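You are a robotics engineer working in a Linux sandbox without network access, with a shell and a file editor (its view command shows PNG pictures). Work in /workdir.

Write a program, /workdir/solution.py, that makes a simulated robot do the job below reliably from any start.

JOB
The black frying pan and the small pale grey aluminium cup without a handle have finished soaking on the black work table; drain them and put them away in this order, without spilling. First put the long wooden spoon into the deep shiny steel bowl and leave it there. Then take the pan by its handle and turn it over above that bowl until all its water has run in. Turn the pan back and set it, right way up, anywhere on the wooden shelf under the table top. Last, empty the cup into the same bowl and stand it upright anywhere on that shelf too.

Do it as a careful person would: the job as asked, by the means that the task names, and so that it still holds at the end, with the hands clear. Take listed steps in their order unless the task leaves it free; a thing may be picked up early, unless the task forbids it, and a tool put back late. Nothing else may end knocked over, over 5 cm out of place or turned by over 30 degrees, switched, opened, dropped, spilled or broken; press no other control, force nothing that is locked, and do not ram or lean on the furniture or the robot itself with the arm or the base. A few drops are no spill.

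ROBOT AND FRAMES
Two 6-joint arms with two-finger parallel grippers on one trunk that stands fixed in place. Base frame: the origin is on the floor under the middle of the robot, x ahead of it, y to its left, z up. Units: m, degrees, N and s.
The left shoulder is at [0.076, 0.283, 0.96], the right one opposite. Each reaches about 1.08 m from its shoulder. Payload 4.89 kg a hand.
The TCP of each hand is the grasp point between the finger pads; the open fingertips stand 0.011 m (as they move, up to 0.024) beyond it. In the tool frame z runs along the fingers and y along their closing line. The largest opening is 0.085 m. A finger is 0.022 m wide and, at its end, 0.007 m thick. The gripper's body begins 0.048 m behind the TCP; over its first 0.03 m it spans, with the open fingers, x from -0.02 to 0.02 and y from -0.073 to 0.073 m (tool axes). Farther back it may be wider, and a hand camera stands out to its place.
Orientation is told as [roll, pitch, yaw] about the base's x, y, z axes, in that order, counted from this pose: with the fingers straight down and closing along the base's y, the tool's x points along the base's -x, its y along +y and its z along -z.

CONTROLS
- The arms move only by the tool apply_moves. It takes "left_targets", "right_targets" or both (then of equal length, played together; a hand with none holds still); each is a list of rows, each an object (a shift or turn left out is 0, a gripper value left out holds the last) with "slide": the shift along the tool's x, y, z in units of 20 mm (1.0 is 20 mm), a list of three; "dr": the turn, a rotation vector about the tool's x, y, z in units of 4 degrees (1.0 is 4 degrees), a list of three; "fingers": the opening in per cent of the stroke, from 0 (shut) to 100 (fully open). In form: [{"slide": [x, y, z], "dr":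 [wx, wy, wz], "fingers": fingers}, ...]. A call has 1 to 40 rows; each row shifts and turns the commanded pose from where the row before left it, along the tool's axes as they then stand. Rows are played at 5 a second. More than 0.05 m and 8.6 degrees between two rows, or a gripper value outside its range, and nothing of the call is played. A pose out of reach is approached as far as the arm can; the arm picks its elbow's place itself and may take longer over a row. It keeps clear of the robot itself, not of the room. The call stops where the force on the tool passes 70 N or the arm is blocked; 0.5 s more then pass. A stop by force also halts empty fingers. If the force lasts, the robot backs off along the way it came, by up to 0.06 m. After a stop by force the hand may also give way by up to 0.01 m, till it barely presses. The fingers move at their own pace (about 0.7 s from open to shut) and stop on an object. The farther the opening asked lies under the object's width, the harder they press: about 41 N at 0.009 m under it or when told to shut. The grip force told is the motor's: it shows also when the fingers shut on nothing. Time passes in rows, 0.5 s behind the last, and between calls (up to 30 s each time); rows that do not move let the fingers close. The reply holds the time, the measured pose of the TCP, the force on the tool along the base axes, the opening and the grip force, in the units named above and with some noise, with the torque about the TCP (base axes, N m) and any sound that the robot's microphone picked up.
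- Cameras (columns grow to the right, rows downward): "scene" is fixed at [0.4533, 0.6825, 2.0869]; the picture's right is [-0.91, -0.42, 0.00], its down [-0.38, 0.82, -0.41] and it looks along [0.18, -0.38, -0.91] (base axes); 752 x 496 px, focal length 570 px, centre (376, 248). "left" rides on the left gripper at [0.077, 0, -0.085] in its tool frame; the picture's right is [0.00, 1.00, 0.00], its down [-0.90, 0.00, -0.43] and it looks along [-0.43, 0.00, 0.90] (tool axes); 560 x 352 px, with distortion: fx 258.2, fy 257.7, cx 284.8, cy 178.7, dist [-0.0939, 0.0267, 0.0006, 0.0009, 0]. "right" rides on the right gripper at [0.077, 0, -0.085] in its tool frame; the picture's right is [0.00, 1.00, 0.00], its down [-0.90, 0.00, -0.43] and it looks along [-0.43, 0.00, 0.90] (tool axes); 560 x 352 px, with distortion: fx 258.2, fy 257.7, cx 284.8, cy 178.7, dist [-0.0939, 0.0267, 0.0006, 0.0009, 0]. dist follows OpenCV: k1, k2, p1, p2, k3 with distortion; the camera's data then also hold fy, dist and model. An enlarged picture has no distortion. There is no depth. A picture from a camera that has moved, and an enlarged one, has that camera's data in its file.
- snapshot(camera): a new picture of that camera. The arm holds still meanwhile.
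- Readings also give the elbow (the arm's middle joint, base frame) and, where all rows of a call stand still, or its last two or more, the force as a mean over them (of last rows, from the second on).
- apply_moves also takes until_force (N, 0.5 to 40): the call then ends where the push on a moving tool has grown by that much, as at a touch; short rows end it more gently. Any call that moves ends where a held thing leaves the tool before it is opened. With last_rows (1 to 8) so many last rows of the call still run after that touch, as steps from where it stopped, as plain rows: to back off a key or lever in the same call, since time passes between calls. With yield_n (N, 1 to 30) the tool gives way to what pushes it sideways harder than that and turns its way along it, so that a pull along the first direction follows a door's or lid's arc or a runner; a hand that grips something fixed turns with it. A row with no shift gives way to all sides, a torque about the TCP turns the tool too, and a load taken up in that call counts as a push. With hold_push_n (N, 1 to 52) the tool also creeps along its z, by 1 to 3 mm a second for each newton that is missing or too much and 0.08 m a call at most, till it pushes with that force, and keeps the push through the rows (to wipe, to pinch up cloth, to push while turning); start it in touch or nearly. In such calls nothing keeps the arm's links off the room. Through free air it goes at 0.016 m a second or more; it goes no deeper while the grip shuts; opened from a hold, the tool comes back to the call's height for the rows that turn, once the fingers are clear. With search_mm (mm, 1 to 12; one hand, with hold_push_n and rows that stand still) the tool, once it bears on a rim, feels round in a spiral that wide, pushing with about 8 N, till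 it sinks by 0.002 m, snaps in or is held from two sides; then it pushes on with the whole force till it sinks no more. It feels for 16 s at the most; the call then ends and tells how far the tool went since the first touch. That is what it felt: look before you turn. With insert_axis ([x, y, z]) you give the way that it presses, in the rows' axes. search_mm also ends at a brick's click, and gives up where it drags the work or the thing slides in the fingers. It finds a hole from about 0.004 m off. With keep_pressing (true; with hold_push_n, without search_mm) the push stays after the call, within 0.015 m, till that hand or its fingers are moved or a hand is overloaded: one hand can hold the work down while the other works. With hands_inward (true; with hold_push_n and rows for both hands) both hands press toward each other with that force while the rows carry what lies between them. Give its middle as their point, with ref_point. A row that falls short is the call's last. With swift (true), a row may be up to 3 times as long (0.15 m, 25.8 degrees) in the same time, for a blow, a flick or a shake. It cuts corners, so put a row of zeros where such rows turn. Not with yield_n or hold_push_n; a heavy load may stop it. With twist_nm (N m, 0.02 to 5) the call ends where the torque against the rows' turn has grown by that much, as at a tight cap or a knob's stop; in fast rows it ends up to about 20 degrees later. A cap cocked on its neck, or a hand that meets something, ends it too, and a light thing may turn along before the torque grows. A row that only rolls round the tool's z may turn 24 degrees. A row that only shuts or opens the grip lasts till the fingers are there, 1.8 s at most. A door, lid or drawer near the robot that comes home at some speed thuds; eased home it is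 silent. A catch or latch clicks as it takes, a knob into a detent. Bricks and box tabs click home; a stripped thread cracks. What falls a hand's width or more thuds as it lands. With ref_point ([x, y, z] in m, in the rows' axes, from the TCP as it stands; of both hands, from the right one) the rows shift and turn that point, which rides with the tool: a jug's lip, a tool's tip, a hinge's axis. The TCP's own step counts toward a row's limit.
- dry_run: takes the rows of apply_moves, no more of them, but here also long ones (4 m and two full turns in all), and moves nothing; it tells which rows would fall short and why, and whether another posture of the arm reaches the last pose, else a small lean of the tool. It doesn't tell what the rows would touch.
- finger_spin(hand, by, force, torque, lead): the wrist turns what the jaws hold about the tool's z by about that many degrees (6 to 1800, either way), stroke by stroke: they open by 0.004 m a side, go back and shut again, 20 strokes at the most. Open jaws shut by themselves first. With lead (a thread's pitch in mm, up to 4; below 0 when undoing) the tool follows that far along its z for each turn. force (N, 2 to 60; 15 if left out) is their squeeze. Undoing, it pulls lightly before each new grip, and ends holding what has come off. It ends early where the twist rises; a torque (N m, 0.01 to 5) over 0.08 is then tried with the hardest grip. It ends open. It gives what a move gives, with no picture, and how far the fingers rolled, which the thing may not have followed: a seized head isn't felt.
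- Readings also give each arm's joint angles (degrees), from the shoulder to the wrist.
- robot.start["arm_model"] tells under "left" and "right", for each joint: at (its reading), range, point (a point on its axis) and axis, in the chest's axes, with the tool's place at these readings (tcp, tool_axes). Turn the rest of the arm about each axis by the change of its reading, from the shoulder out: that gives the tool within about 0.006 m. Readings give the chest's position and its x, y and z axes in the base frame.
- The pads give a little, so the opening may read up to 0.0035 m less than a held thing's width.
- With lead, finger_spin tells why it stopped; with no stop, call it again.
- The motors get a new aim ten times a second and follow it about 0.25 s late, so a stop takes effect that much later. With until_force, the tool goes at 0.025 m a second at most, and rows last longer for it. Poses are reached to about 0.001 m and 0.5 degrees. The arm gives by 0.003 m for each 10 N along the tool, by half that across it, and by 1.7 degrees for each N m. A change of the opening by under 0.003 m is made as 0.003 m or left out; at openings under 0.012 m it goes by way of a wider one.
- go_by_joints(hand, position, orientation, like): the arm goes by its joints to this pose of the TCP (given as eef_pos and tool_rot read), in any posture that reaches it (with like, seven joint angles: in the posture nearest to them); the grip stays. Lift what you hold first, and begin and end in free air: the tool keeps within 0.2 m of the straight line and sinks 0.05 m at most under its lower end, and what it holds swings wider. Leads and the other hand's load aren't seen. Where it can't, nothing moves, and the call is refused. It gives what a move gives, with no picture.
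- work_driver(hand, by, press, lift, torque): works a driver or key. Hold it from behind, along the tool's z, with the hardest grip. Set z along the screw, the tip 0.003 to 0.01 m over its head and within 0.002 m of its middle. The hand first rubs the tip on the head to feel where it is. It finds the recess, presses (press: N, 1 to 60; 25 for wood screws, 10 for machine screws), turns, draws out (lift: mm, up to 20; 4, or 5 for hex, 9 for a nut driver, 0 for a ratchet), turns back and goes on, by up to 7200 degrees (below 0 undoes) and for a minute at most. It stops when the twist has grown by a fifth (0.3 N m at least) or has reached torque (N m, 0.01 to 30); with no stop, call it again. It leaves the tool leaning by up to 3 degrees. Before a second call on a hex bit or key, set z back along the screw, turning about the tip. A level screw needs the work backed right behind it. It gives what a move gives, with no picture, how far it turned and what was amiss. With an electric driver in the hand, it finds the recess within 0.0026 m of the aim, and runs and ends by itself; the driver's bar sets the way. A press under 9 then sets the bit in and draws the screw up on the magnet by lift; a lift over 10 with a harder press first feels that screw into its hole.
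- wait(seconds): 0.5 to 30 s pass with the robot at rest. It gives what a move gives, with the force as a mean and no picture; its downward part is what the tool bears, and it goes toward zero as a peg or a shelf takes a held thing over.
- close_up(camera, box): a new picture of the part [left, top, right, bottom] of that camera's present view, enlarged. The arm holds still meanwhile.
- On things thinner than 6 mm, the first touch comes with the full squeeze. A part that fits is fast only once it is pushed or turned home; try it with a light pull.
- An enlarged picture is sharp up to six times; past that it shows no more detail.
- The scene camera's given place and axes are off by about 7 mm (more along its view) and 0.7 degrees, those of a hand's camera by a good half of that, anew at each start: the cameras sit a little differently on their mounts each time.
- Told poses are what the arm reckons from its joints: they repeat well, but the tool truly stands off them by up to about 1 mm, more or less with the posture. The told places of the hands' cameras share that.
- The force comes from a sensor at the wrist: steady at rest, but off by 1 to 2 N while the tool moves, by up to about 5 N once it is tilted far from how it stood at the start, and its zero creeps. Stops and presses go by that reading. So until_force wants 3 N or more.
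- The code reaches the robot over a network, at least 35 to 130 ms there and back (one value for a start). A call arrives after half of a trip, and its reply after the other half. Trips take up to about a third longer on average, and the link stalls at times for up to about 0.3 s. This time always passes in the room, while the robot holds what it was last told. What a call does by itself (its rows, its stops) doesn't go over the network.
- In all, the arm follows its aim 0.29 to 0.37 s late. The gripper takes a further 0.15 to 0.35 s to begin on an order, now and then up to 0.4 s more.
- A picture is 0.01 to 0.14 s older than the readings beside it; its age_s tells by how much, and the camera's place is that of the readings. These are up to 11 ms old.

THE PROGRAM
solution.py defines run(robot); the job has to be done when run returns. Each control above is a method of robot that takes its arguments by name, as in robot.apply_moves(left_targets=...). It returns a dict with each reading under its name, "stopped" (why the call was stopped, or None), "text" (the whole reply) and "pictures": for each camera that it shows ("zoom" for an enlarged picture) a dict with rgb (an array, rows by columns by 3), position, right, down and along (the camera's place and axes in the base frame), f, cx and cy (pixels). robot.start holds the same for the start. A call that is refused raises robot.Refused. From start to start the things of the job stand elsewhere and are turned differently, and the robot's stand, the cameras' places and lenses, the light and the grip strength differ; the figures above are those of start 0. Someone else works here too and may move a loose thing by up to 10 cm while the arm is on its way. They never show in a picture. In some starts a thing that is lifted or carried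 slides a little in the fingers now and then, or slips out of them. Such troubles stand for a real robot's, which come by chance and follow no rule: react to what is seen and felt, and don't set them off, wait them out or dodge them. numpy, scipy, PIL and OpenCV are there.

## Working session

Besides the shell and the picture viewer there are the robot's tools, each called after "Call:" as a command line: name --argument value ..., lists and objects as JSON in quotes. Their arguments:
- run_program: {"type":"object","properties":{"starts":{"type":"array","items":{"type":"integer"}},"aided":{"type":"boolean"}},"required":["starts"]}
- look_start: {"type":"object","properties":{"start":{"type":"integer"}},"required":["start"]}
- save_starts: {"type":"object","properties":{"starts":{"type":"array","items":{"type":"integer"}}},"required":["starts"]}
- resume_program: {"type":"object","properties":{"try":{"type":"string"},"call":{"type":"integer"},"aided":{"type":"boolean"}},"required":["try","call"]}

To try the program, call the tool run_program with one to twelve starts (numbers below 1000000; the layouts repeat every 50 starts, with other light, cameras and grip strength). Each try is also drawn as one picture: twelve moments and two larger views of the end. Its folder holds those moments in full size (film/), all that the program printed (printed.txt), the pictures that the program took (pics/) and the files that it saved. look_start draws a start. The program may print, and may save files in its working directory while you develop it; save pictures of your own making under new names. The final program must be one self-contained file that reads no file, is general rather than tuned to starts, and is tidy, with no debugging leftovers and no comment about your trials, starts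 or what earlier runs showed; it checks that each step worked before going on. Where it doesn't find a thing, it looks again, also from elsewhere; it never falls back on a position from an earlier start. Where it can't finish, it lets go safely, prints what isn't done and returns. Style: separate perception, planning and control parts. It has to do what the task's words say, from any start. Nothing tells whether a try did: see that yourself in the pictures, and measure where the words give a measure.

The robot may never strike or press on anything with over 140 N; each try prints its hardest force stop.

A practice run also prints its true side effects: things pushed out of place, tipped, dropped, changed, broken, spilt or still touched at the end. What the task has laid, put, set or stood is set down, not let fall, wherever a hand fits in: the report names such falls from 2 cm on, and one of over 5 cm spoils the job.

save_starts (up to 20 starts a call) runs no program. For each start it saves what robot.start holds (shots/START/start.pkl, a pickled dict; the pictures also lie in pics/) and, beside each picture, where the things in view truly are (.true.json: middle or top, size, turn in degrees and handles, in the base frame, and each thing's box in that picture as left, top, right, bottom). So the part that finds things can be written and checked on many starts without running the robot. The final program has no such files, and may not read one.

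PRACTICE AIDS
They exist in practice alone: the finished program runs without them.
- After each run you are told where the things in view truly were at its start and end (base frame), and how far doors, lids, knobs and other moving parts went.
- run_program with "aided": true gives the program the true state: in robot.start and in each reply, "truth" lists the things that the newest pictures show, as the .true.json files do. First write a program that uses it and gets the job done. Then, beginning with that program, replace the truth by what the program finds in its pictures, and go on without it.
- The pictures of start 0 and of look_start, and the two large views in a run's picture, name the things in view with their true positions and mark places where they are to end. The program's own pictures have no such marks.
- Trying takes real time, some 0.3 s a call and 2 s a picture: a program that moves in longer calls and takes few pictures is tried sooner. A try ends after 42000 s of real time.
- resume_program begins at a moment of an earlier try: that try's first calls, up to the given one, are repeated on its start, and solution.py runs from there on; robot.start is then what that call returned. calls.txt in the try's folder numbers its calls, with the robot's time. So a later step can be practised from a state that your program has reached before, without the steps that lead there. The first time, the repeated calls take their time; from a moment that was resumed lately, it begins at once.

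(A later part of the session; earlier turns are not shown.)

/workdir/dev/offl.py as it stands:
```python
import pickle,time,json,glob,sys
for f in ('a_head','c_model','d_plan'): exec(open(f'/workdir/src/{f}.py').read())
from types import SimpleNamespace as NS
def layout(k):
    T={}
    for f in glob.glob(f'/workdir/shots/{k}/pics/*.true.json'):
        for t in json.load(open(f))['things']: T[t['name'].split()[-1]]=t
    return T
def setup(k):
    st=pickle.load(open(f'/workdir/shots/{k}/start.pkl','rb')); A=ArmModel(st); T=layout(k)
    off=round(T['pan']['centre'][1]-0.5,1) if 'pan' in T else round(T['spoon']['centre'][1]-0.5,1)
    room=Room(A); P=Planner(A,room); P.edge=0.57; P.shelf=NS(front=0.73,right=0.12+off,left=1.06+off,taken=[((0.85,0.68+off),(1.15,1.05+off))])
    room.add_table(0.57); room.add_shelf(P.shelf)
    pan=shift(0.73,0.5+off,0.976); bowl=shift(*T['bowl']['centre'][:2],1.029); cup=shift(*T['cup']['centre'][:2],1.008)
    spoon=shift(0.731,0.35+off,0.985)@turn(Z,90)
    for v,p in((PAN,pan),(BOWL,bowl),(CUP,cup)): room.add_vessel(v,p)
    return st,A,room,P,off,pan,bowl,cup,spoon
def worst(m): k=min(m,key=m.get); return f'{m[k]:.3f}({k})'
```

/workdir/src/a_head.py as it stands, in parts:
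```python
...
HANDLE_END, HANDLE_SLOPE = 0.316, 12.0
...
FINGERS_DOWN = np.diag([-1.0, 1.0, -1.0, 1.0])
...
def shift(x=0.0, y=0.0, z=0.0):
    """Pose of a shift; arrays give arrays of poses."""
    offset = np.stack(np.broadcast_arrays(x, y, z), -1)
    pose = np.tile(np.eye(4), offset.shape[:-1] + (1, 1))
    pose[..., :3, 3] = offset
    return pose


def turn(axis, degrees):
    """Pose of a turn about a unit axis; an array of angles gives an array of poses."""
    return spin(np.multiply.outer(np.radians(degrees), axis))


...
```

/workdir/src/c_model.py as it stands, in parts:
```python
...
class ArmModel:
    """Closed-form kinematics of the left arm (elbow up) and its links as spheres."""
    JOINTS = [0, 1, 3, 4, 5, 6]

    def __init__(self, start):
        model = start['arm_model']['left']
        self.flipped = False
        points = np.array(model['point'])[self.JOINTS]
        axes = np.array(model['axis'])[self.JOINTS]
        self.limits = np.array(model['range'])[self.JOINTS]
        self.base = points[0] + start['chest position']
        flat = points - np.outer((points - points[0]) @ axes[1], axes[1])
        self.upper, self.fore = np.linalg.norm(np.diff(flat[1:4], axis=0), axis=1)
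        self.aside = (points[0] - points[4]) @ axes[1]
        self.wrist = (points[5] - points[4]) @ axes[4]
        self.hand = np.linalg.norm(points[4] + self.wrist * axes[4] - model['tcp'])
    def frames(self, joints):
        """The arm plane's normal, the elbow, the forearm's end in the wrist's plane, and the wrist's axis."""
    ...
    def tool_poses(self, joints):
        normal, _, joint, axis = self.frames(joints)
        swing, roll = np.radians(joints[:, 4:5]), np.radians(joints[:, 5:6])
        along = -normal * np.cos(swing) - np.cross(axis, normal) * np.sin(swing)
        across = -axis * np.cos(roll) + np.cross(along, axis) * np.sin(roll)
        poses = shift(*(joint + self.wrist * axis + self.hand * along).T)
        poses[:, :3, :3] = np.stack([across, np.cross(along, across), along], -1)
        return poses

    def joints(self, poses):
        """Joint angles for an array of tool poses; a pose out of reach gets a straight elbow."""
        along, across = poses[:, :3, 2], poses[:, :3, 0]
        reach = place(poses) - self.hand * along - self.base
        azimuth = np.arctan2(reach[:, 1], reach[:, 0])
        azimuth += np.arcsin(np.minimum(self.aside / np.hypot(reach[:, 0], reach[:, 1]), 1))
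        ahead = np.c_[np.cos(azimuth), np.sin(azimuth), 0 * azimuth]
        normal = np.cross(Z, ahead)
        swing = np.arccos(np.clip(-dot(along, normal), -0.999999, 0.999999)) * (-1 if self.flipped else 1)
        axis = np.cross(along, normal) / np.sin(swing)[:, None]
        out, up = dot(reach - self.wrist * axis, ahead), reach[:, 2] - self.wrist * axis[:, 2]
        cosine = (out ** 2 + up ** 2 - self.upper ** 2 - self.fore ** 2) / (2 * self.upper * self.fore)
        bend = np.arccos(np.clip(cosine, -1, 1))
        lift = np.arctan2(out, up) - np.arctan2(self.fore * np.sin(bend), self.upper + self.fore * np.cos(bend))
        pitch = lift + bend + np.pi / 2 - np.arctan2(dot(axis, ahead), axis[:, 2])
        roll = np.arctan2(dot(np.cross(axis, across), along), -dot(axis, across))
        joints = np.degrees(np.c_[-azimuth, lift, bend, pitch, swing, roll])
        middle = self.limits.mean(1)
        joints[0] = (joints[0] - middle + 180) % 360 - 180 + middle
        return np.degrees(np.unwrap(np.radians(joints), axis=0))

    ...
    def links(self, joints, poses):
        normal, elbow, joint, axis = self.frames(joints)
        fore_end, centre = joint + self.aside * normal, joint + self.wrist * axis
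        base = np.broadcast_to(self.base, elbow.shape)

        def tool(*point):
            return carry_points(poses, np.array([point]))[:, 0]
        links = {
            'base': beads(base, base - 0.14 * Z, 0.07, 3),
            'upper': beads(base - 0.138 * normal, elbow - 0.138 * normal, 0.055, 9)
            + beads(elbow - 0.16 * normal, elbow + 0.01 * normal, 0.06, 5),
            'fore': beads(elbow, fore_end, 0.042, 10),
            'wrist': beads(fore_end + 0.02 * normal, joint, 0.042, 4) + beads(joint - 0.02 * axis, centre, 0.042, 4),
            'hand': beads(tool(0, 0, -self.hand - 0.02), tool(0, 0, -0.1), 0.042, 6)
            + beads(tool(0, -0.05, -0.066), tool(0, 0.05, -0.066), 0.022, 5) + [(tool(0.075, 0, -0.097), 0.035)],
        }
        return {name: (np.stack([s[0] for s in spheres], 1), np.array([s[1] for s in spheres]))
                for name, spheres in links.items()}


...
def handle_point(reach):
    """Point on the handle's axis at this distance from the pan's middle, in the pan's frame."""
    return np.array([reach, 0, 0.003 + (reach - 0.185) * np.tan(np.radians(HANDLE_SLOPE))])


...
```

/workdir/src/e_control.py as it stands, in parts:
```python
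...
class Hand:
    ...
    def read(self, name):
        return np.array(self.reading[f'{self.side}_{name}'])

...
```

View /workdir/v/m.jpg

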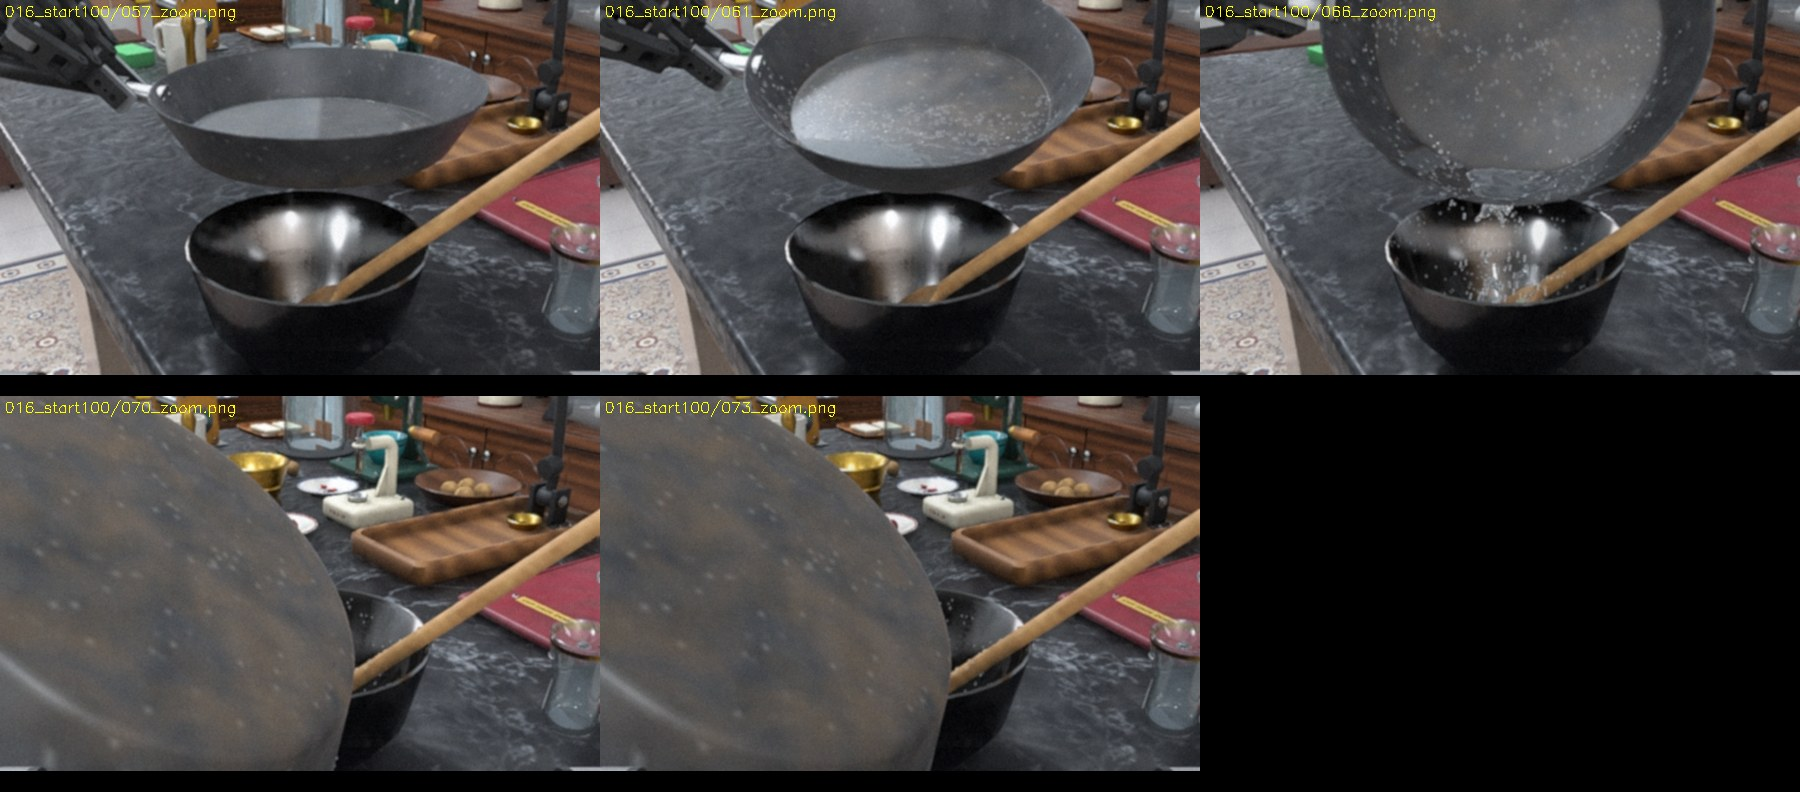

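View /workdir/runs/016_start0/film.png

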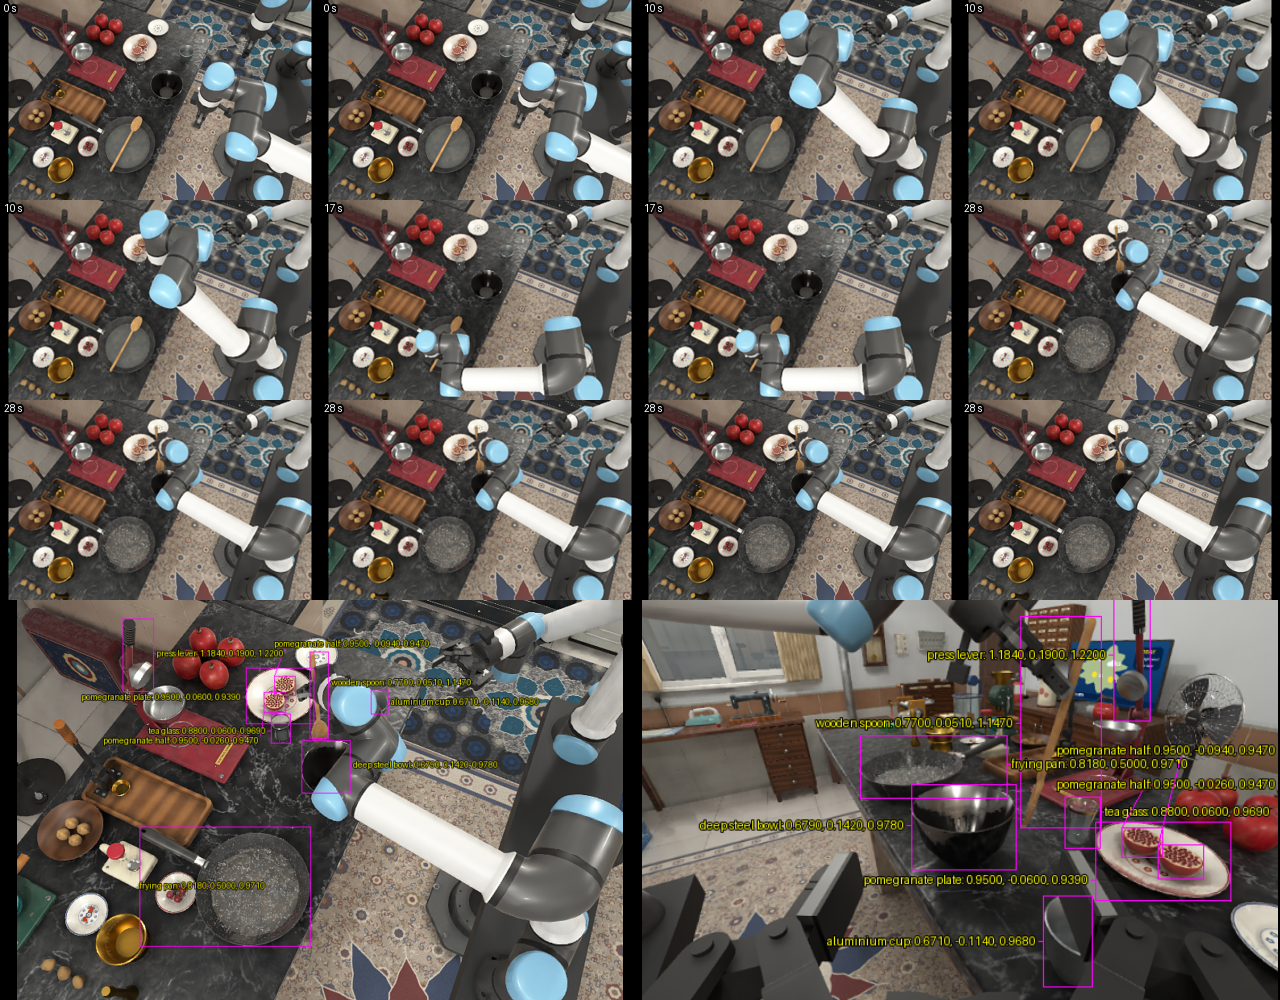

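View /workdir/v/n.jpg

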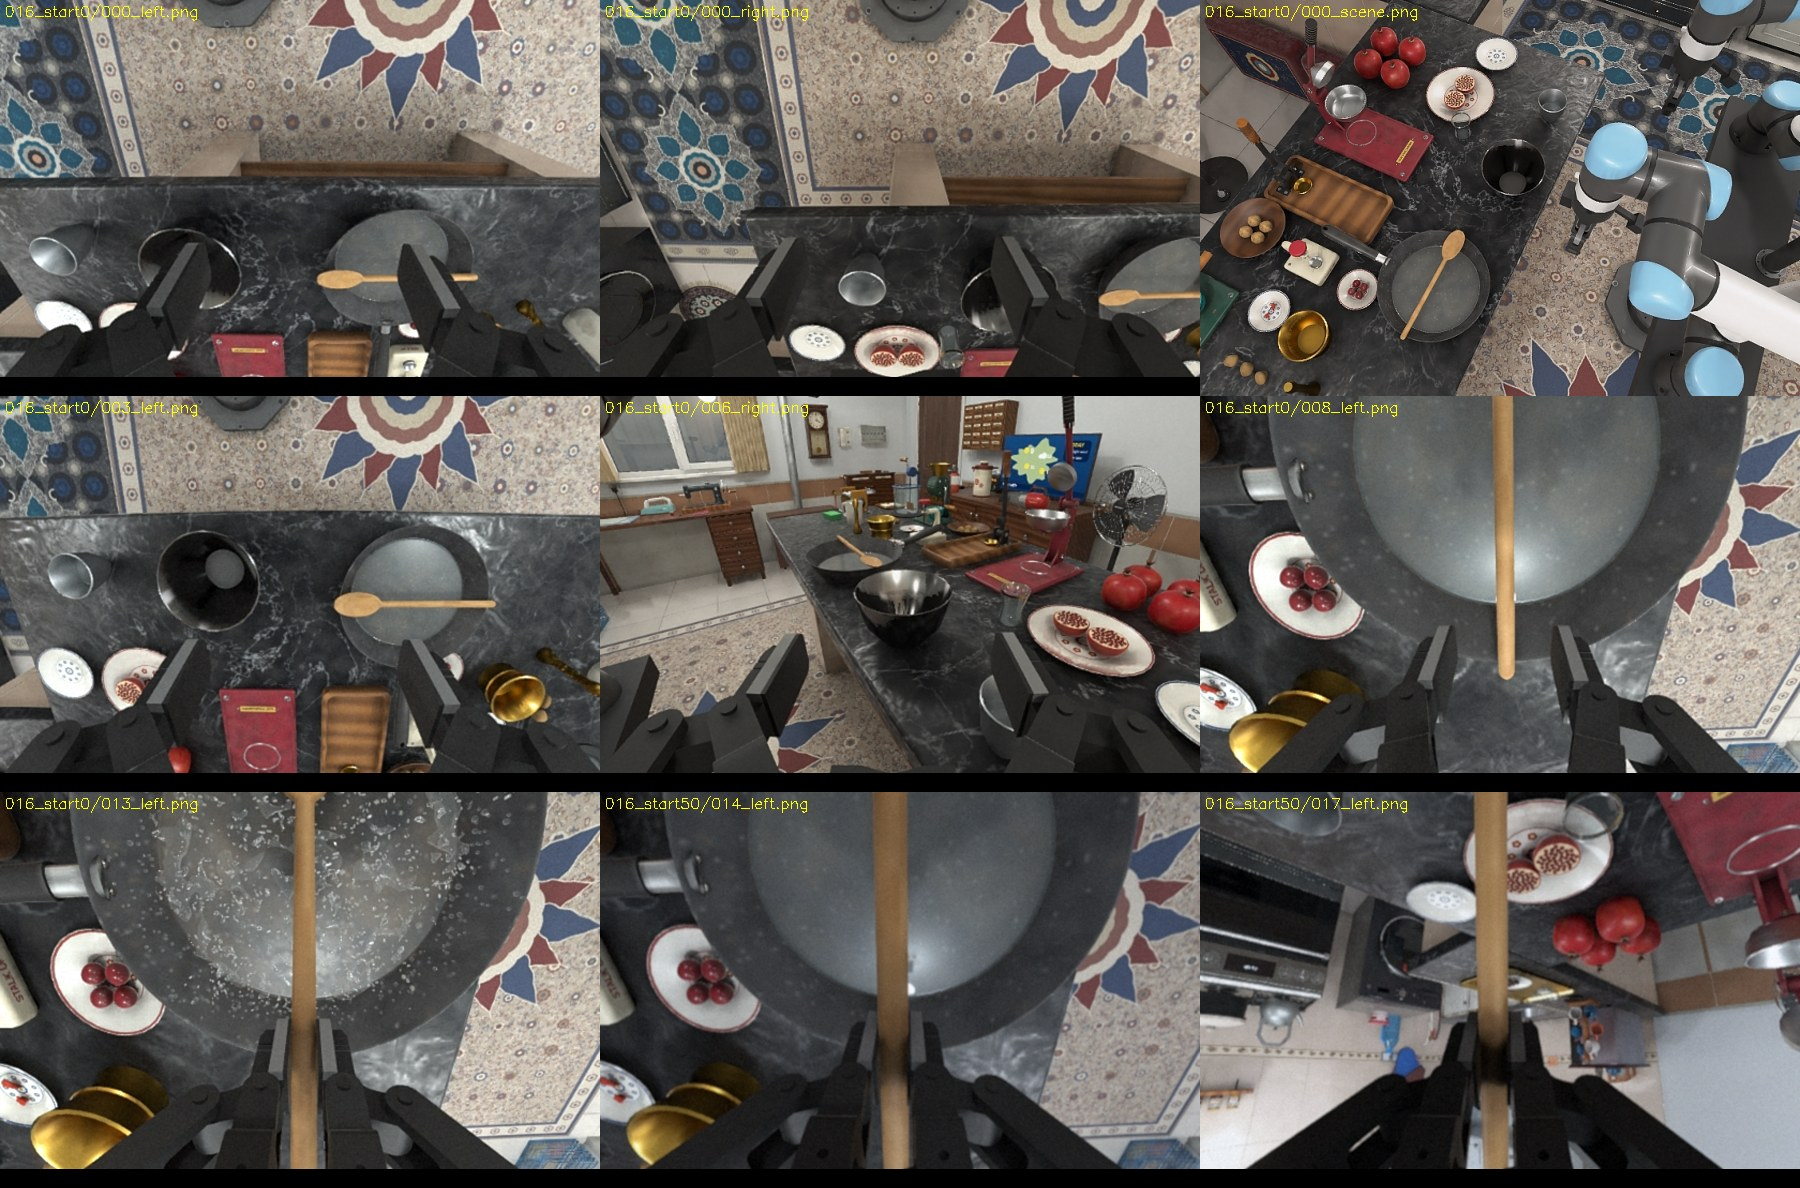

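```bash
cd /workdir; cat runs/016_start0/pics/013_left.json; ls runs/016_start0/ runs/016_start0/film; ls runs/016_start100/pics | head -30
```

```text
{"position": [0.7307, 0.4938, 1.1508], "right": [-0.9999, 0.0151, -0.0003], "down": [0.0134, 0.9035, 0.4283], "along": [0.0068, 0.4283, -0.9036], "f": 258.2, "cx": 284.8, "cy": 178.7, "fy": 257.7, "dist": [-0.0939, 0.0267, 0.0006, 0.0009, 0], "model": "radial", "age_s": 0.024}runs/016_start0/:
calls.txt
film
film.png
pics
printed.txt
solution.py

runs/016_start0/film:
00_0s.png
01_0s.png
02_10s.png
03_10s.png
04_10s.png
05_17s.png
06_17s.png
07_28s.png
08_28s.png
09_28s.png
10_28s.png
11_28s.png
000_left.json
000_left.png
000_right.json
000_right.png
000_scene.json
000_scene.png
003_left.json
003_left.png
006_right.json
006_right.png
008_left.json
008_left.png
013_left.json
013_left.png
016_left.json
016_left.png
022_left.json
022_left.png
025_left.json
025_left.png
036_left.json
036_left.png
039_left.json
039_left.png
045_left.json
045_left.png
048_left.json
048_left.png
050_left.json
050_left.png
```

```bash
cd /workdir; python3 - <<'E'
import pickle,numpy as np
np.set_printoptions(suppress=True,precision=4,linewidth=200)
st=pickle.load(open('shots/0/start.pkl','rb'))
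for s in('left','right'):
    m=st['arm_model'][s]; print(s)
    for k,v in m.items(): print(k,np.array(v).tolist())
print([k for k in st])
print(st['text'][:3000])
E
cat tab.py | head -20; python3 tab.py 2>/dev/null | head -45
```

```text
left
at [-6.57, -11.52, 0.0, 79.93, 68.41, 90.0, -6.59]
range [[-170.0, 170.0], [-95.0, 112.0], [0.0, 0.0], [2.0, 164.0], [-66.0, 273.0], [-170.0, 170.0], [-175.0, 175.0]]
point [[0.06, 0.42, 0.0], [0.0758, 0.2829, 0.0], [0.0758, 0.2829, 0.0], [-0.0235, 0.4033, 0.4164], [0.3386, 0.445, 0.5607], [0.3531, 0.3189, 0.5607], [0.4525, 0.3303, 0.4607]]
axis [[0.0, 0.0, -1.0], [-0.1144, 0.9934, 0.0], [0.0, 0.0, 0.0], [-0.1144, 0.9934, 0.0], [0.1144, -0.9934, 0.0], [0.9934, 0.1144, 0.0], [0.0, 0.0, 1.0]]
slides [False, False, False, False, False, False, False]
tcp [0.4525, 0.3303, 0.3186]
tool_axes [[-1.0, 0.0004, 0.0], [0.0004, 1.0, 0.0], [0.0, 0.0, -1.0]]
right
at [34.18, 2.3, 0.0, 67.33, 69.56, 90.04, 34.21]
range [[-170.0, 170.0], [-95.0, 112.0], [0.0, 0.0], [2.0, 164.0], [-66.0, 273.0], [-170.0, 170.0], [-175.0, 175.0]]
point [[0.06, -0.42, 0.0], [-0.0175, -0.3058, 0.0], [-0.0175, -0.3058, 0.0], [0.0702, -0.4046, 0.4247], [0.3742, -0.1982, 0.5611], [0.3028, -0.0931, 0.5611], [0.3855, -0.0371, 0.461]]
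axis [[0.0, 0.0, 1.0], [-0.5618, 0.8273, 0.0], [0.0, 0.0, 0.0], [-0.5618, 0.8273, 0.0], [0.5618, -0.8273, 0.0], [-0.8273, -0.5618, 0.0012], [-0.0006, -0.0013, -1.0]]
slides [False, False, False, False, False, False, False]
tcp [0.3854, -0.0373, 0.3189]
tool_axes [[-1.0, 0.0005, 0.0006], [0.0005, 1.0, -0.0013], [-0.0006, -0.0013, -1.0]]
['stopped', 'text', 't', 'left_eef_pos', 'left_tool_rot', 'left_wrist_force', 'left_wrist_torque', 'left_opening', 'left_grasp_force', 'left_joint angles', 'left_elbow', 'right_eef_pos', 'right_tool_rot', 'right_wrist_force', 'right_wrist_torque', 'right_opening', 'right_grasp_force', 'right_joint angles', 'right_elbow', 'chest position', 'chest axes', 'pictures', 'arm_model']
t: 0.0
left_eef_pos: [0.4526, 0.3301, 1.2786]
left_tool_rot: [0.0, 0.0, 0.0]
left_wrist_force: [0.0, 0.0, 0.0]
left_wrist_torque: [0.0, 0.0, 0.0]
left_opening: 0.0851
left_grasp_force: 0.1
left_joint angles: [-6.6, -11.5, 0.0, 79.9, 68.4, 90.0, -6.6]
left_elbow: [-0.0232, 0.4029, 1.3762]
right_eef_pos: [0.3854, -0.0373, 1.2789]
right_tool_rot: [-0.1, 0.0, 0.0]
right_wrist_force: [0.0, 0.0, 0.0]
right_wrist_torque: [0.0, 0.0, 0.0]
right_opening: 0.0851
right_grasp_force: 0.0
right_joint angles: [34.2, 2.3, 0.0, 67.3, 69.6, 90.0, 34.2]
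right_elbow: [0.0699, -0.4051, 1.3851]
chest position: [0.0001, -0.0002, 0.9601]
chest axes: [[1.0, -0.0002, 0.0], [0.0002, 1.0, 0.0], [0.0, 0.0, 1.0]]
import json,pickle,glob
for s in range(14,40):
    d=pickle.load(open(f'shots/{s}/start.pkl','rb'))
    T={}
    for c in ['scene','left','right']:
        for t in json.load(open(f'shots/{s}/pics/000_{c}.true.json'))['things']:
            T[t['name']]=t
    print(s,d['left_eef_pos'],d['right_eef_pos'],d['pictures']['scene']['position'],d['pictures']['scene']['f'], end=' ')
    for k,t in sorted(T.items()):
        if 'centre' in t: print(k[-4:],t['centre'],t['yaw'] if k[-3:] in('pan','oon') else '',end=' ')
        else: print(t,end=' ')
    print()
14 [0.3526, 0.3167, 1.3743] [0.3873, -0.012, 1.2792] [-0.6771  1.2193  1.9676] 681.4  cup [0.649, -0.028, 0.968]  bowl [0.677, 0.19, 0.978]   pan [0.818, 0.5, 0.971] 0.0 poon [0.731, 0.5, 0.984] -90.0 {'name': 'work table shelf', 'top': [1.0, 0.59, 0.425], 'size': [0.94, 0.54], 'yaw': -90.0} 
15 [0.3665, 0.2999, 1.3531] [0.3823, -0.0672, 1.3117] [-0.388   1.1643  1.6941] 529.3  cup [0.634, -0.183, 0.968]  bowl [0.684, 0.196, 0.978]   pan [0.818, 0.5, 0.971] 0.0 poon [0.731, 0.5, 0.984] -90.0 {'name': 'work table shelf', 'top': [1.0, 0.59, 0.425], 'size': [0.94, 0.54], 'yaw': -90.0} 
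16 [0.3097, 0.3599, 1.368] [0.3876, -0.0166, 1.325] [0.4762 0.6058 2.1049] 659.9  cup [0.671, 0.026, 0.968]  bowl [0.805, 0.246, 0.978]   pan [0.818, 0.5, 0.971] 0.0 poon [0.731, 0.5, 0.984] -90.0 
17 [0.4523, 0.3316, 1.2787] [0.3855, -0.0453, 1.324] [0.3876 1.0003 1.9522] 577.9  cup [0.739, -0.163, 0.968]  bowl [0.722, 0.181, 0.978]   pan [0.818, 0.5, 0.971] 0.0 poon [0.731, 0.5, 0.984] -90.0 
18 [0.3607, 0.3079, 1.3185] [0.3873, -0.0134, 1.2787] [0.0482 1.0586 1.6839] 383.3  cup [0.71, -0.132, 0.968]  bowl [0.681, 0.165, 0.978]   pan [0.818, 0.5, 0.971] 0.0 poon [0.731, 0.5, 0.984] -90.0 
19 [0.3571, 0.3124, 1.3299] [0.3874, -0.0116, 1.3212] [0.4939 0.6944 2.0886] 672.9  cup [0.64, 0.055, 0.968]  bowl [0.709, 0.23, 0.978]   pan [0.818, 0.5, 0.971] 0.0 poon [0.731, 0.5, 0.984] -90.0 
20 [0.3969, 0.3954, 1.2791] [0.3838, -0.0541, 1.2796] [0.4007 0.5311 2.0924] 568.6  cup [0.725, -0.119, 0.968]  bowl [0.712, 0.115, 0.978]   pan [0.818, 0.5, 0.971] 0.0 poon [0.731, 0.5, 0.984] -90.0 
21 [0.393, 0.4008, 1.3082] [0.3822, -0.0656, 1.2789] [0.463  0.5132 2.1426] 594.4  cup [0.629, -0.188, 0.968]  bowl [0.672, 0.233, 0.978]   pan [0.818, 0.5, 0.971] 0.0 poon [0.731, 0.5, 0.984] -90.0 
22 [0.3611, 0.3079, 1.3011] [0.3848, -0.0471, 1.3255] [0.3444 0.3375 2.053 ] 681.4  cup [0.637, -0.063, 0.968]  bowl [0.708, 0.21, 0.978]   pan [0.818, 0.5, 0.971] 0.0 poon [0.731, 0.5, 0.984] -90.0 
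23 [0.431, 0.3585, 1.2788] [0.3884, -0.0109, 1.2783] [0.4252 0.204  2.1112] 674.5  cup [0.734, -0.171, 0.968]  bowl [0.664, 0.209, 0.978]   pan [0.818, 0.5, 0.971] 0.0 poon [0.731, 0.5, 0.984] -90.0 
24 [0.3607, 0.3083, 1.3576] [0.3841, -0.0549, 1.279] [0.458  0.299  2.0754] 681.4  cup [0.751, -0.034, 0.968]  bowl [0.689, 0.201, 0.978]   pan [0.818, 0.5, 0.971] 0.0 poon [0.731, 0.5, 0.984] -90.0 
25 [0.3397, 0.3309, 1.3579] [0.3869, -0.0294, 1.3054] [0.3238 0.4173 2.0857] 681.4  cup [0.609, -0.139, 0.968]  bowl [0.647, 0.222, 0.978]   pan [0.818, 0.5, 0.971] 0.0 poon [0.731, 0.5, 0.984] -90.0 
26 [0.4381, 0.3498, 1.2792] [0.3881, -0.014, 1.3216] [2.0669 0.6413 1.9068] 534.4  cup [0.684, 0.064, 0.968]  bowl [0.718, 0.216, 0.978]   pan [0.818, 0.5, 0.971] 0.0 poon [0.731, 0.5, 0.984] -90.0 
27 [0.41, 0.3819, 1.3021] [0.3856, -0.0405, 1.3239] [0.385  0.5189 2.0692] 633.7  cup [0.754, -0.02, 0.968]  bowl [0.727, 0.243, 0.978]   pan [0.818, 0.5, 0.971] 0.0 poon [0.731, 0.5, 0.984] -90.0 
28 [0.3609, 0.3081, 1.3191] [0.3847, -0.0511, 1.2792] [-0.3383  1.1126  1.8078] 542.3  cup [0.738, -0.162, 0.968]  bowl [0.76, 0.224, 0.978]   pan [0.818, 0.5, 0.971] 0.0 poon [0.731, 0.5, 0.984] -90.0 {'name': 'work table shelf', 'top': [1.0, 0.59, 0.425], 'size': [0.94, 0.54], 'yaw': -90.0} 
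29 [0.377, 0.4148, 1.3043] [0.3873, -0.0212, 1.2787] [0.1334 1.0311 1.7892] 386.9  cup [0.742, 0.073, 0.968]  bowl [0.656, 0.235, 0.978]   pan [0.818, 0.5, 0.971] 0.0 poon [0.731, 0.5, 0.984] -90.0 
30 [0.3302, 0.3412, 1.3666] [0.3826, -0.0644, 1.2789] [ 2.4433 -0.171   1.911 ] 598.3  cup [0.63, -0.137, 0.968]  bowl [0.719, 0.218, 0.978]   pan [0.818, 0.5, 0.971] 0.0 poon [0.731, 0.5, 0.984] -90.0 {'name': 'work table shelf', 'top': [1.0, 0.59, 0.425], 'size': [0.94, 0.54], 'yaw': -90.0} 
31 [0.355, 0.3142, 1.3478] [0.3876, -0.0151, 1.3329] [-0.4073  1.1066  1.6973] 543.1  cup [0.73, -0.105, 0.968]  bowl [0.681, 0.131, 0.978]   pan [0.818, 0.5, 0.971] 0.0 poon [0.731, 0.5, 0.984] -90.0 {'name': 'work table shelf', 'top': [1.0, 0.59, 0.425], 'size': [0.94, 0.54], 'yaw': -90.0} 
32 [0.2313, 0.3115, 1.3443] [0.3828, 0.063, 1.2789] [-0.2205  1.074   1.5561] 408.4  cup [0.666, 0.182, 0.968]  bowl [0.79, 0.426, 0.978]   pan [0.818, 0.7, 0.971] 0.0 poon [0.731, 0.7, 0.984] -90.0 {'name': 'work table shelf', 'top': [1.0, 0.79, 0.425], 'size': [0.94, 0.54], 'yaw': -90.0} 
33 [0.2781, 0.3843, 1.3574] [0.386, 0.0372, 1.2787] [0.4707 0.2576 2.0747] 636.7  cup [0.624, 0.327, 0.968]  bowl [0.77, 0.3, 0.978]   pan [0.818, 0.6, 0.971] 0.0 poon [0.731, 0.6, 0.984] -90.0 
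34 [0.4552, 0.3266, 1.2789] [0.3866, -0.038, 1.3138] [0.0951 1.1698 1.6152] 354.0  cup [0.733, -0.125, 0.968]  bowl [0.788, 0.23, 0.978]   pan [0.818, 0.5, 0.971] 0.0 poon [0.731, 0.5, 0.984] -90.0 
35 [0.4587, 0.4874, 1.2793] [0.3877, -0.0127, 1.2787] [0.4746 0.4708 2.0803] 588.6  cup [0.77, -0.01, 0.968]  bowl [0.676, 0.153, 0.978]   pan [0.818, 0.5, 0.971] 0.0 poon [0.731, 0.5, 0.984] -90.0 
36 [0.4495, 0.4373, 1.2792] [0.3878, -0.0172, 1.2787] [1.6843 0.1419 2.188 ] 488.5  cup [0.809, 0.157, 0.968]  bowl [0.643, 0.215, 0.978]   pan [0.818, 0.5, 0.971] 0.0 poon [0.731, 0.5, 0.984] -90.0 
37 [0.4309, 0.3586, 1.2791] [0.3878, 0.0156, 1.2791] [0.4478 0.202  2.0283] 681.4  cup [0.632, 0.033, 0.968]  bowl [0.808, 0.212, 0.978]   pan [0.818, 0.5, 0.971] 0.0 poon [0.731, 0.5, 0.984] -90.0 
38 [0.3538, 0.3158, 1.3159] [0.3878, -0.0003, 1.3173] [-0.1829  1.299   1.8131] 485.5  cup [0.645, -0.067, 0.968]  bowl [0.708, 0.215, 0.978]   pan [0.818, 0.5, 0.971] 0.0 poon [0.731, 0.5, 0.984] -90.0 
39 [0.374, 0.2915, 1.3404] [0.3846, -0.054, 1.3294] [0.3878 0.4804 2.1198] 649.1  cup [0.687, -0.19, 0.968]  bowl [0.812, 0.208, 0.978]   pan [0.818, 0.5, 0.971] 0.0 poon [0.731, 0.5, 0.984] -90.0 
```

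```bash
cd /workdir; python3 - <<'E'
s=open('src/c_model.py').read()
s=s.replace('''    """Closed-form kinematics of the left arm (elbow up) and its links as spheres."""
    JOINTS = [0, 1, 3, 4, 5, 6]

    def __init__(self, start):
        model = start['arm_model']['left']
        self.flipped = False
''','''    """Closed-form kinematics of an arm (elbow up) and its links as spheres. The right arm mirrors the left."""
    JOINTS = [0, 1, 3, 4, 5, 6]

    def __init__(self, start, side):
        model = start['arm_model']['left']
        self.mirror = np.diag([1.0, 1.0 if side == 'left' else -1.0, 1.0, 1.0])
        self.flipped = False
''')
s=s.replace('''np.cross(along, across), along], -1)
        return poses
''','''np.cross(along, across), along], -1)
        return self.mirror @ poses @ self.mirror
''')
s=s.replace('''        along, across = poses[:, :3, 2], poses[:, :3, 0]
''','''        poses = self.mirror @ poses @ self.mirror
        along, across = poses[:, :3, 2], poses[:, :3, 0]
''')
s=s.replace('''        normal, elbow, joint, axis = self.frames(joints)
        fore_end, centre = joint + self.aside * normal, joint + self.wrist * axis
        base = np.broadcast_to(self.base, elbow.shape)
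''','''        normal, elbow, joint, axis = (vectors @ self.mirror[:3, :3] for vectors in self.frames(joints))
        fore_end, centre = joint + self.aside * normal, joint + self.wrist * axis
        base = np.broadcast_to(self.base @ self.mirror[:3, :3], elbow.shape)
''')
open('src/c_model.py','w').write(s)
s=open('dev/offl.py').read().replace('ArmModel(st)','ArmModel(st,"left")'); open('dev/offl.py','w').write(s)
E
cat > dev/two.py <<'E'
exec(open('/workdir/dev/offl.py').read())
np.set_printoptions(suppress=True,precision=3,linewidth=220)
st=pickle.load(open('/workdir/shots/0/start.pkl','rb'))
ARM={s:ArmModel(st,s) for s in('left','right')}
def hgrip(reach,alpha,cam,rho=0,depth=0.005):
    """alpha: direction in which the hand lies, from the handle's own direction, about the pan's up. cam +1: tool y up"""
    handle=shift(*handle_point(reach))@turn(Y,-HANDLE_SLOPE)
    return handle@turn(X,rho)@turn(Z,alpha)@turn(Y,-90)@turn(Z,-90*cam)@shift(z=-depth)
def tip(bowl,psi,th,lam):
    """tilt by th toward the lip that lies lam round from the nose"""
    th=np.asarray(th,float)
    h=np.interp(th,(0,20,40,90,140),(0.068,0.046,0.03,0.03,0.045))
    return shift(*bowl,1.029)@turn(Z,psi+lam)@shift(z=h)@turn(Y,-th)@shift(0.14)@turn(Z,-lam)
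def jm(A,poses,full=False):
    q=A.joints(poses); m=np.minimum(q-A.limits[:,0],A.limits[:,1]-q); m[:,2]=np.minimum(m[:,2],q[:,2]-12)
    m=np.minimum(m.min(1),90-np.abs(np.abs(q[:,4])-90)-8)*0.002
    if full:
        l=A.links(q,poses)
        for a,b in (('hand','fore'),('hand','upper'),('hand','base'),('wrist','upper'),('wrist','base')):
            d=np.linalg.norm(l[a][0][:,:,None]-l[b][0][:,None],axis=-1)-l[a][1][:,None]-l[b][1]; m=np.minimum(m,d.min((1,2)))
    return m
E
cat > /tmp/t5.py <<'E'
exec(open('/workdir/dev/two.py').read())
A=ARM['right']; p=shift(*st['right_eef_pos'])@FINGERS_DOWN; print(A.joints(p[None]),st['right_joint angles'])
th=np.arange(0,141,10.)
bowls=[(0.65,0.23),(0.71,0.12),(0.81,0.22)]
for lam in(0,30,-30):
 for psi in range(105,286,15):
  P=[tip(b,psi,th,lam) for b in bowls]; line=f'lam {lam} psi {psi}: '
  for side,reach,als in(('left',0.16,(-100,-90,-70,-50,50,70,90,100)),('right',0.3,range(-120,121,30)),('right',0.16,(-100,-90,-70,-50,50,70,90,100)),('left',0.3,range(-120,121,30))):
    A=ARM[side]; res=[]
    for al in als:
      for cam in(1,-1):
        G=hgrip(reach,al,cam)
        for fl in(False,True):
          A.flipped=fl; top=140
          for p in P:
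            m=jm(A,p@G)
            if m[0]>0.008: m=jm(A,p@G,True)
            bad=np.flatnonzero(m<0.008); top=min(top,th[bad[0]]-10 if len(bad) else 140)
            if top<50: break
          res.append((top,al,cam,int(fl)))
    res.sort(key=lambda r:-r[0]); line+=f' | {side[0]}{reach}: '+' '.join(f'{r[0]:.0f}({r[1]},{r[2]},{r[3]})' for r in res[:3] if r[0]>=60)
  print(line,flush=True)
E
time python3 /tmp/t5.py
```

```text
[[34.147  2.198 67.464 69.662 90.    34.147]] [34.2, 2.3, 0.0, 67.3, 69.6, 90.0, 34.2]
lam 0 psi 105:  | l0.16: 140(100,1,1) 110(90,1,1) 110(100,-1,0) | r0.3:  | r0.16:  | l0.3: 120(120,-1,0) 110(120,1,1) 90(90,-1,0)
lam 0 psi 120:  | l0.16: 100(70,-1,0) 90(50,1,0) 90(50,-1,0) | r0.3:  | r0.16:  | l0.3: 60(90,-1,1)
lam 0 psi 135:  | l0.16: 60(70,-1,1) 60(90,-1,1) | r0.3:  | r0.16: 140(100,-1,0) 130(90,-1,0) 90(70,-1,0) | l0.3: 60(90,-1,1)
lam 0 psi 150:  | l0.16: 80(70,-1,0) 70(-100,1,1) 70(-100,-1,1) | r0.3: 60(90,1,0) 60(90,-1,0) | r0.16: 90(90,-1,0) 90(100,-1,0) 80(70,-1,0) | l0.3: 80(-120,1,1) 60(-90,1,1) 60(-90,-1,1)
lam 0 psi 165:  | l0.16: 90(-100,1,1) 80(-100,-1,1) 80(-90,1,1) | r0.3: 60(60,1,0) 60(60,-1,0) 60(90,1,0) | r0.16: 80(90,-1,0) 70(70,1,0) 70(70,-1,0) | l0.3: 
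lam 0 psi 180:  | l0.16: 80(-100,1,1) 80(-100,-1,1) 70(-50,-1,0) | r0.3: 60(60,1,0) 60(60,-1,0) 60(90,1,0) | r0.16: 70(70,1,0) 70(70,-1,0) 70(90,-1,0) | l0.3: 60(0,-1,0)
lam 0 psi 195:  | l0.16:  | r0.3: 70(120,1,1) 70(120,-1,1) | r0.16: 60(50,1,0) 60(50,-1,0) 60(70,1,0) | l0.3: 60(-30,-1,0) 60(120,1,1)
lam 0 psi 210:  | l0.16: 120(-100,1,0) 110(-100,-1,1) 110(-70,1,0) | r0.3: 60(120,1,1) 60(120,-1,1) | r0.16: 60(100,1,1) 60(100,-1,1) | l0.3: 80(-60,1,0) 80(-60,-1,0) 70(-90,1,0)
lam 0 psi 225:  | l0.16: 140(-100,1,0) 140(-100,-1,1) 140(-90,1,0) | r0.3:  | r0.16:  | l0.3: 120(-120,1,0) 120(-120,-1,1) 110(-90,1,0)
lam 0 psi 240:  | l0.16: 140(-100,1,0) 140(-100,-1,1) 140(-90,1,0) | r0.3:  | r0.16: 60(-70,1,0) 60(-70,-1,0) 60(-50,1,0) | l0.3: 140(-120,1,0) 140(-120,-1,1) 140(-90,1,0)
lam 0 psi 255:  | l0.16: 140(-100,1,0) 140(-100,-1,1) 140(-90,1,0) | r0.3: 60(-90,1,0) 60(-90,-1,0) 60(-60,1,0) | r0.16: 70(-70,1,0) 70(-70,-1,0) 60(-90,1,0) | l0.3: 140(-120,1,0) 140(-120,-1,1) 140(-90,1,0)
lam 0 psi 270:  | l0.16: 140(-100,1,0) 140(-100,-1,1) 140(-90,-1,1) | r0.3: 60(-90,1,0) 60(-90,-1,0) 60(-60,1,0) | r0.16: 70(-100,1,0) 70(-90,1,0) 70(-70,1,0) | l0.3: 140(-120,1,0) 140(-120,-1,1) 70(-120,1,1)
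lam 0 psi 285:  | l0.16: 140(-100,-1,1) 70(-100,1,1) 70(-100,-1,0) | r0.3: 60(-90,1,0) 60(-90,-1,0) | r0.16: 80(-100,1,0) 80(-90,1,0) 80(-70,1,0) | l0.3: 
lam 30 psi 105:  | l0.16: 100(100,1,0) 100(100,-1,0) 90(90,1,0) | r0.3:  | r0.16:  | l0.3: 70(90,1,0) 70(90,-1,0) 70(120,-1,0)
lam 30 psi 120:  | l0.16: 90(-100,1,1) 90(90,1,0) 90(90,-1,0) | r0.3:  | r0.16:  | l0.3: 60(120,-1,1)
lam 30 psi 135:  | l0.16: 130(-100,1,1) 130(-100,-1,1) 110(-90,1,1) | r0.3:  | r0.16: 60(90,1,0) 60(90,-1,0) 60(100,1,0) | l0.3: 100(-120,1,1) 70(-90,1,1)
lam 30 psi 150:  | l0.16: 140(-100,1,1) 140(-100,-1,1) 130(-90,1,1) | r0.3:  | r0.16: 70(100,1,0) 70(100,-1,0) 60(90,1,0) | l0.3: 110(-120,1,1) 100(-90,1,1) 100(-90,-1,1)
lam 30 psi 165:  | l0.16: 140(-100,1,1) 140(-100,-1,1) 140(-90,1,1) | r0.3:  | r0.16: 70(100,1,0) 70(100,-1,0) 60(70,1,0) | l0.3: 130(-120,1,1) 60(-90,1,0) 60(-90,-1,0)
lam 30 psi 180:  | l0.16:  | r0.3:  | r0.16: 60(70,1,0) 60(70,-1,0) 60(90,1,0) | l0.3: 140(-120,1,1) 70(0,-1,0)
lam 30 psi 195:  | l0.16: 140(-70,1,0) 140(-70,-1,1) 90(-50,1,0) | r0.3:  | r0.16:  | l0.3: 100(-30,-1,0) 60(30,1,0)
lam 30 psi 210:  | l0.16: 140(-100,-1,1) 140(-90,1,0) 140(-90,-1,1) | r0.3:  | r0.16:  | l0.3: 140(-120,-1,1) 140(-90,1,0) 140(-90,-1,1)
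lam 30 psi 225:  | l0.16: 140(-100,1,0) 140(-100,-1,1) 140(-90,1,0) | r0.3: 60(-30,1,0) 60(-30,-1,0) | r0.16: 70(-50,1,0) 70(-50,-1,0) | l0.3: 140(-120,-1,1) 140(-90,1,0) 140(-90,-1,1)
lam 30 psi 240:  | l0.16: 140(-100,1,0) 140(-100,-1,1) 140(-90,1,0) | r0.3: 70(-60,-1,0) 70(-30,1,0) 70(-30,-1,0) | r0.16: 80(-50,1,0) 80(-50,-1,0) 60(-70,1,0) | l0.3: 140(-120,1,0) 140(-90,1,0) 140(-90,-1,1)
lam 30 psi 255:  | l0.16: 140(-90,1,0) 140(-70,-1,1) 120(-100,1,0) | r0.3: 100(-90,-1,1) 90(-90,1,0) 90(-60,1,0) | r0.16: 100(-90,1,0) 100(-70,1,0) 100(-50,1,0) | l0.3: 140(-90,1,0) 130(-120,-1,1) 120(-90,-1,1)
lam 30 psi 270:  | l0.16: 120(-100,-1,1) 120(-90,-1,1) 110(-100,1,1) | r0.3: 140(-90,1,0) 140(-90,-1,1) 110(-60,1,0) | r0.16: 140(-100,1,0) 140(-100,-1,1) 140(-90,1,0) | l0.3: 140(-120,1,1) 140(-120,-1,1)
lam 30 psi 285:  | l0.16:  | r0.3: 140(-120,-1,1) 140(-90,1,0) 140(-90,-1,1) | r0.16: 140(-100,1,0) 140(-100,-1,1) 140(-90,1,0) | l0.3: 
lam -30 psi 105:  | l0.16: 140(50,1,1) 140(50,-1,0) 140(70,1,1) | r0.3:  | r0.16:  | l0.3: 140(60,1,1) 140(60,-1,0) 140(90,1,1)
lam -30 psi 120:  | l0.16: 140(50,1,1) 140(70,1,1) 140(70,-1,0) | r0.3:  | r0.16:  | l0.3: 140(60,1,1) 140(90,1,1) 140(90,-1,0)
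lam -30 psi 135:  | l0.16: 140(70,1,1) 140(90,-1,0) 90(50,-1,0) | r0.3:  | r0.16:  | l0.3: 80(0,-1,0)
lam -30 psi 150:  | l0.16: 80(50,-1,1) 60(-50,-1,0) | r0.3: 140(60,-1,0) 140(90,1,1) 140(90,-1,0) | r0.16: 140(50,-1,0) 140(70,1,1) 140(70,-1,0) | l0.3: 70(0,-1,0) 60(-120,1,1) 60(-30,-1,0)
lam -30 psi 165:  | l0.16: 60(-70,-1,0) 60(-50,-1,0) | r0.3: 140(60,-1,0) 140(90,1,1) 140(90,-1,0) | r0.16: 140(50,-1,0) 140(70,1,1) 140(70,-1,0) | l0.3: 70(-120,1,1)
lam -30 psi 180:  | l0.16: 60(-100,1,1) 60(-100,-1,0) 60(-90,1,1) | r0.3: 120(90,1,1) 100(60,-1,0) 100(90,-1,0) | r0.16: 140(90,1,1) 140(90,-1,0) 140(100,1,1) | l0.3: 
lam -30 psi 195:  | l0.16:  | r0.3: 80(60,-1,0) 70(30,1,0) 70(30,-1,0) | r0.16: 90(50,-1,0) 80(50,1,0) 80(70,1,1) | l0.3: 100(120,1,1) 60(-30,1,0) 60(-30,-1,0)
lam -30 psi 210:  | l0.16: 70(-50,1,0) 70(-50,-1,0) | r0.3: 90(120,1,1) 90(120,-1,1) 60(30,1,0) | r0.16: 100(100,1,1) 100(100,-1,1) 70(50,1,0) | l0.3: 80(120,1,1) 60(-60,1,0) 60(-60,-1,0)
lam -30 psi 225:  | l0.16: 100(-100,1,0) 100(-100,-1,0) 90(-90,1,0) | r0.3: 70(90,1,1) 70(90,-1,1) 70(120,1,1) | r0.16: 80(90,1,1) 80(90,-1,1) 80(100,1,1) | l0.3: 80(-120,1,0) 70(-90,1,0) 70(-90,-1,0)
lam -30 psi 240:  | l0.16: 110(-100,1,0) 100(-100,-1,0) 100(-90,1,0) | r0.3:  | r0.16:  | l0.3: 90(-120,1,0) 70(-90,1,0) 70(-90,-1,0)
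lam -30 psi 255:  | l0.16: 130(-100,1,0) 120(-90,1,0) 90(-90,-1,0) | r0.3:  | r0.16: 60(-90,1,0) 60(-70,1,0) 60(-70,-1,0) | l0.3: 90(-120,1,0) 70(-90,1,0) 70(-90,-1,0)
lam -30 psi 270:  | l0.16: 140(-100,1,0) 70(-100,-1,0) 60(-100,1,1) | r0.3:  | r0.16: 60(-100,1,0) 60(-100,-1,0) 60(-90,1,0) | l0.3: 100(-120,1,0) 70(-120,-1,0) 60(-90,-1,0)
lam -30 psi 285:  | l0.16: 60(-100,-1,0) | r0.3:  | r0.16: 60(-100,1,0) 60(-100,-1,0) 60(-90,1,0) | l0.3: 140(-120,1,0) 70(-120,-1,0)
real	0m5.390s
user	0m5.385s
sys	0m0.096s
```

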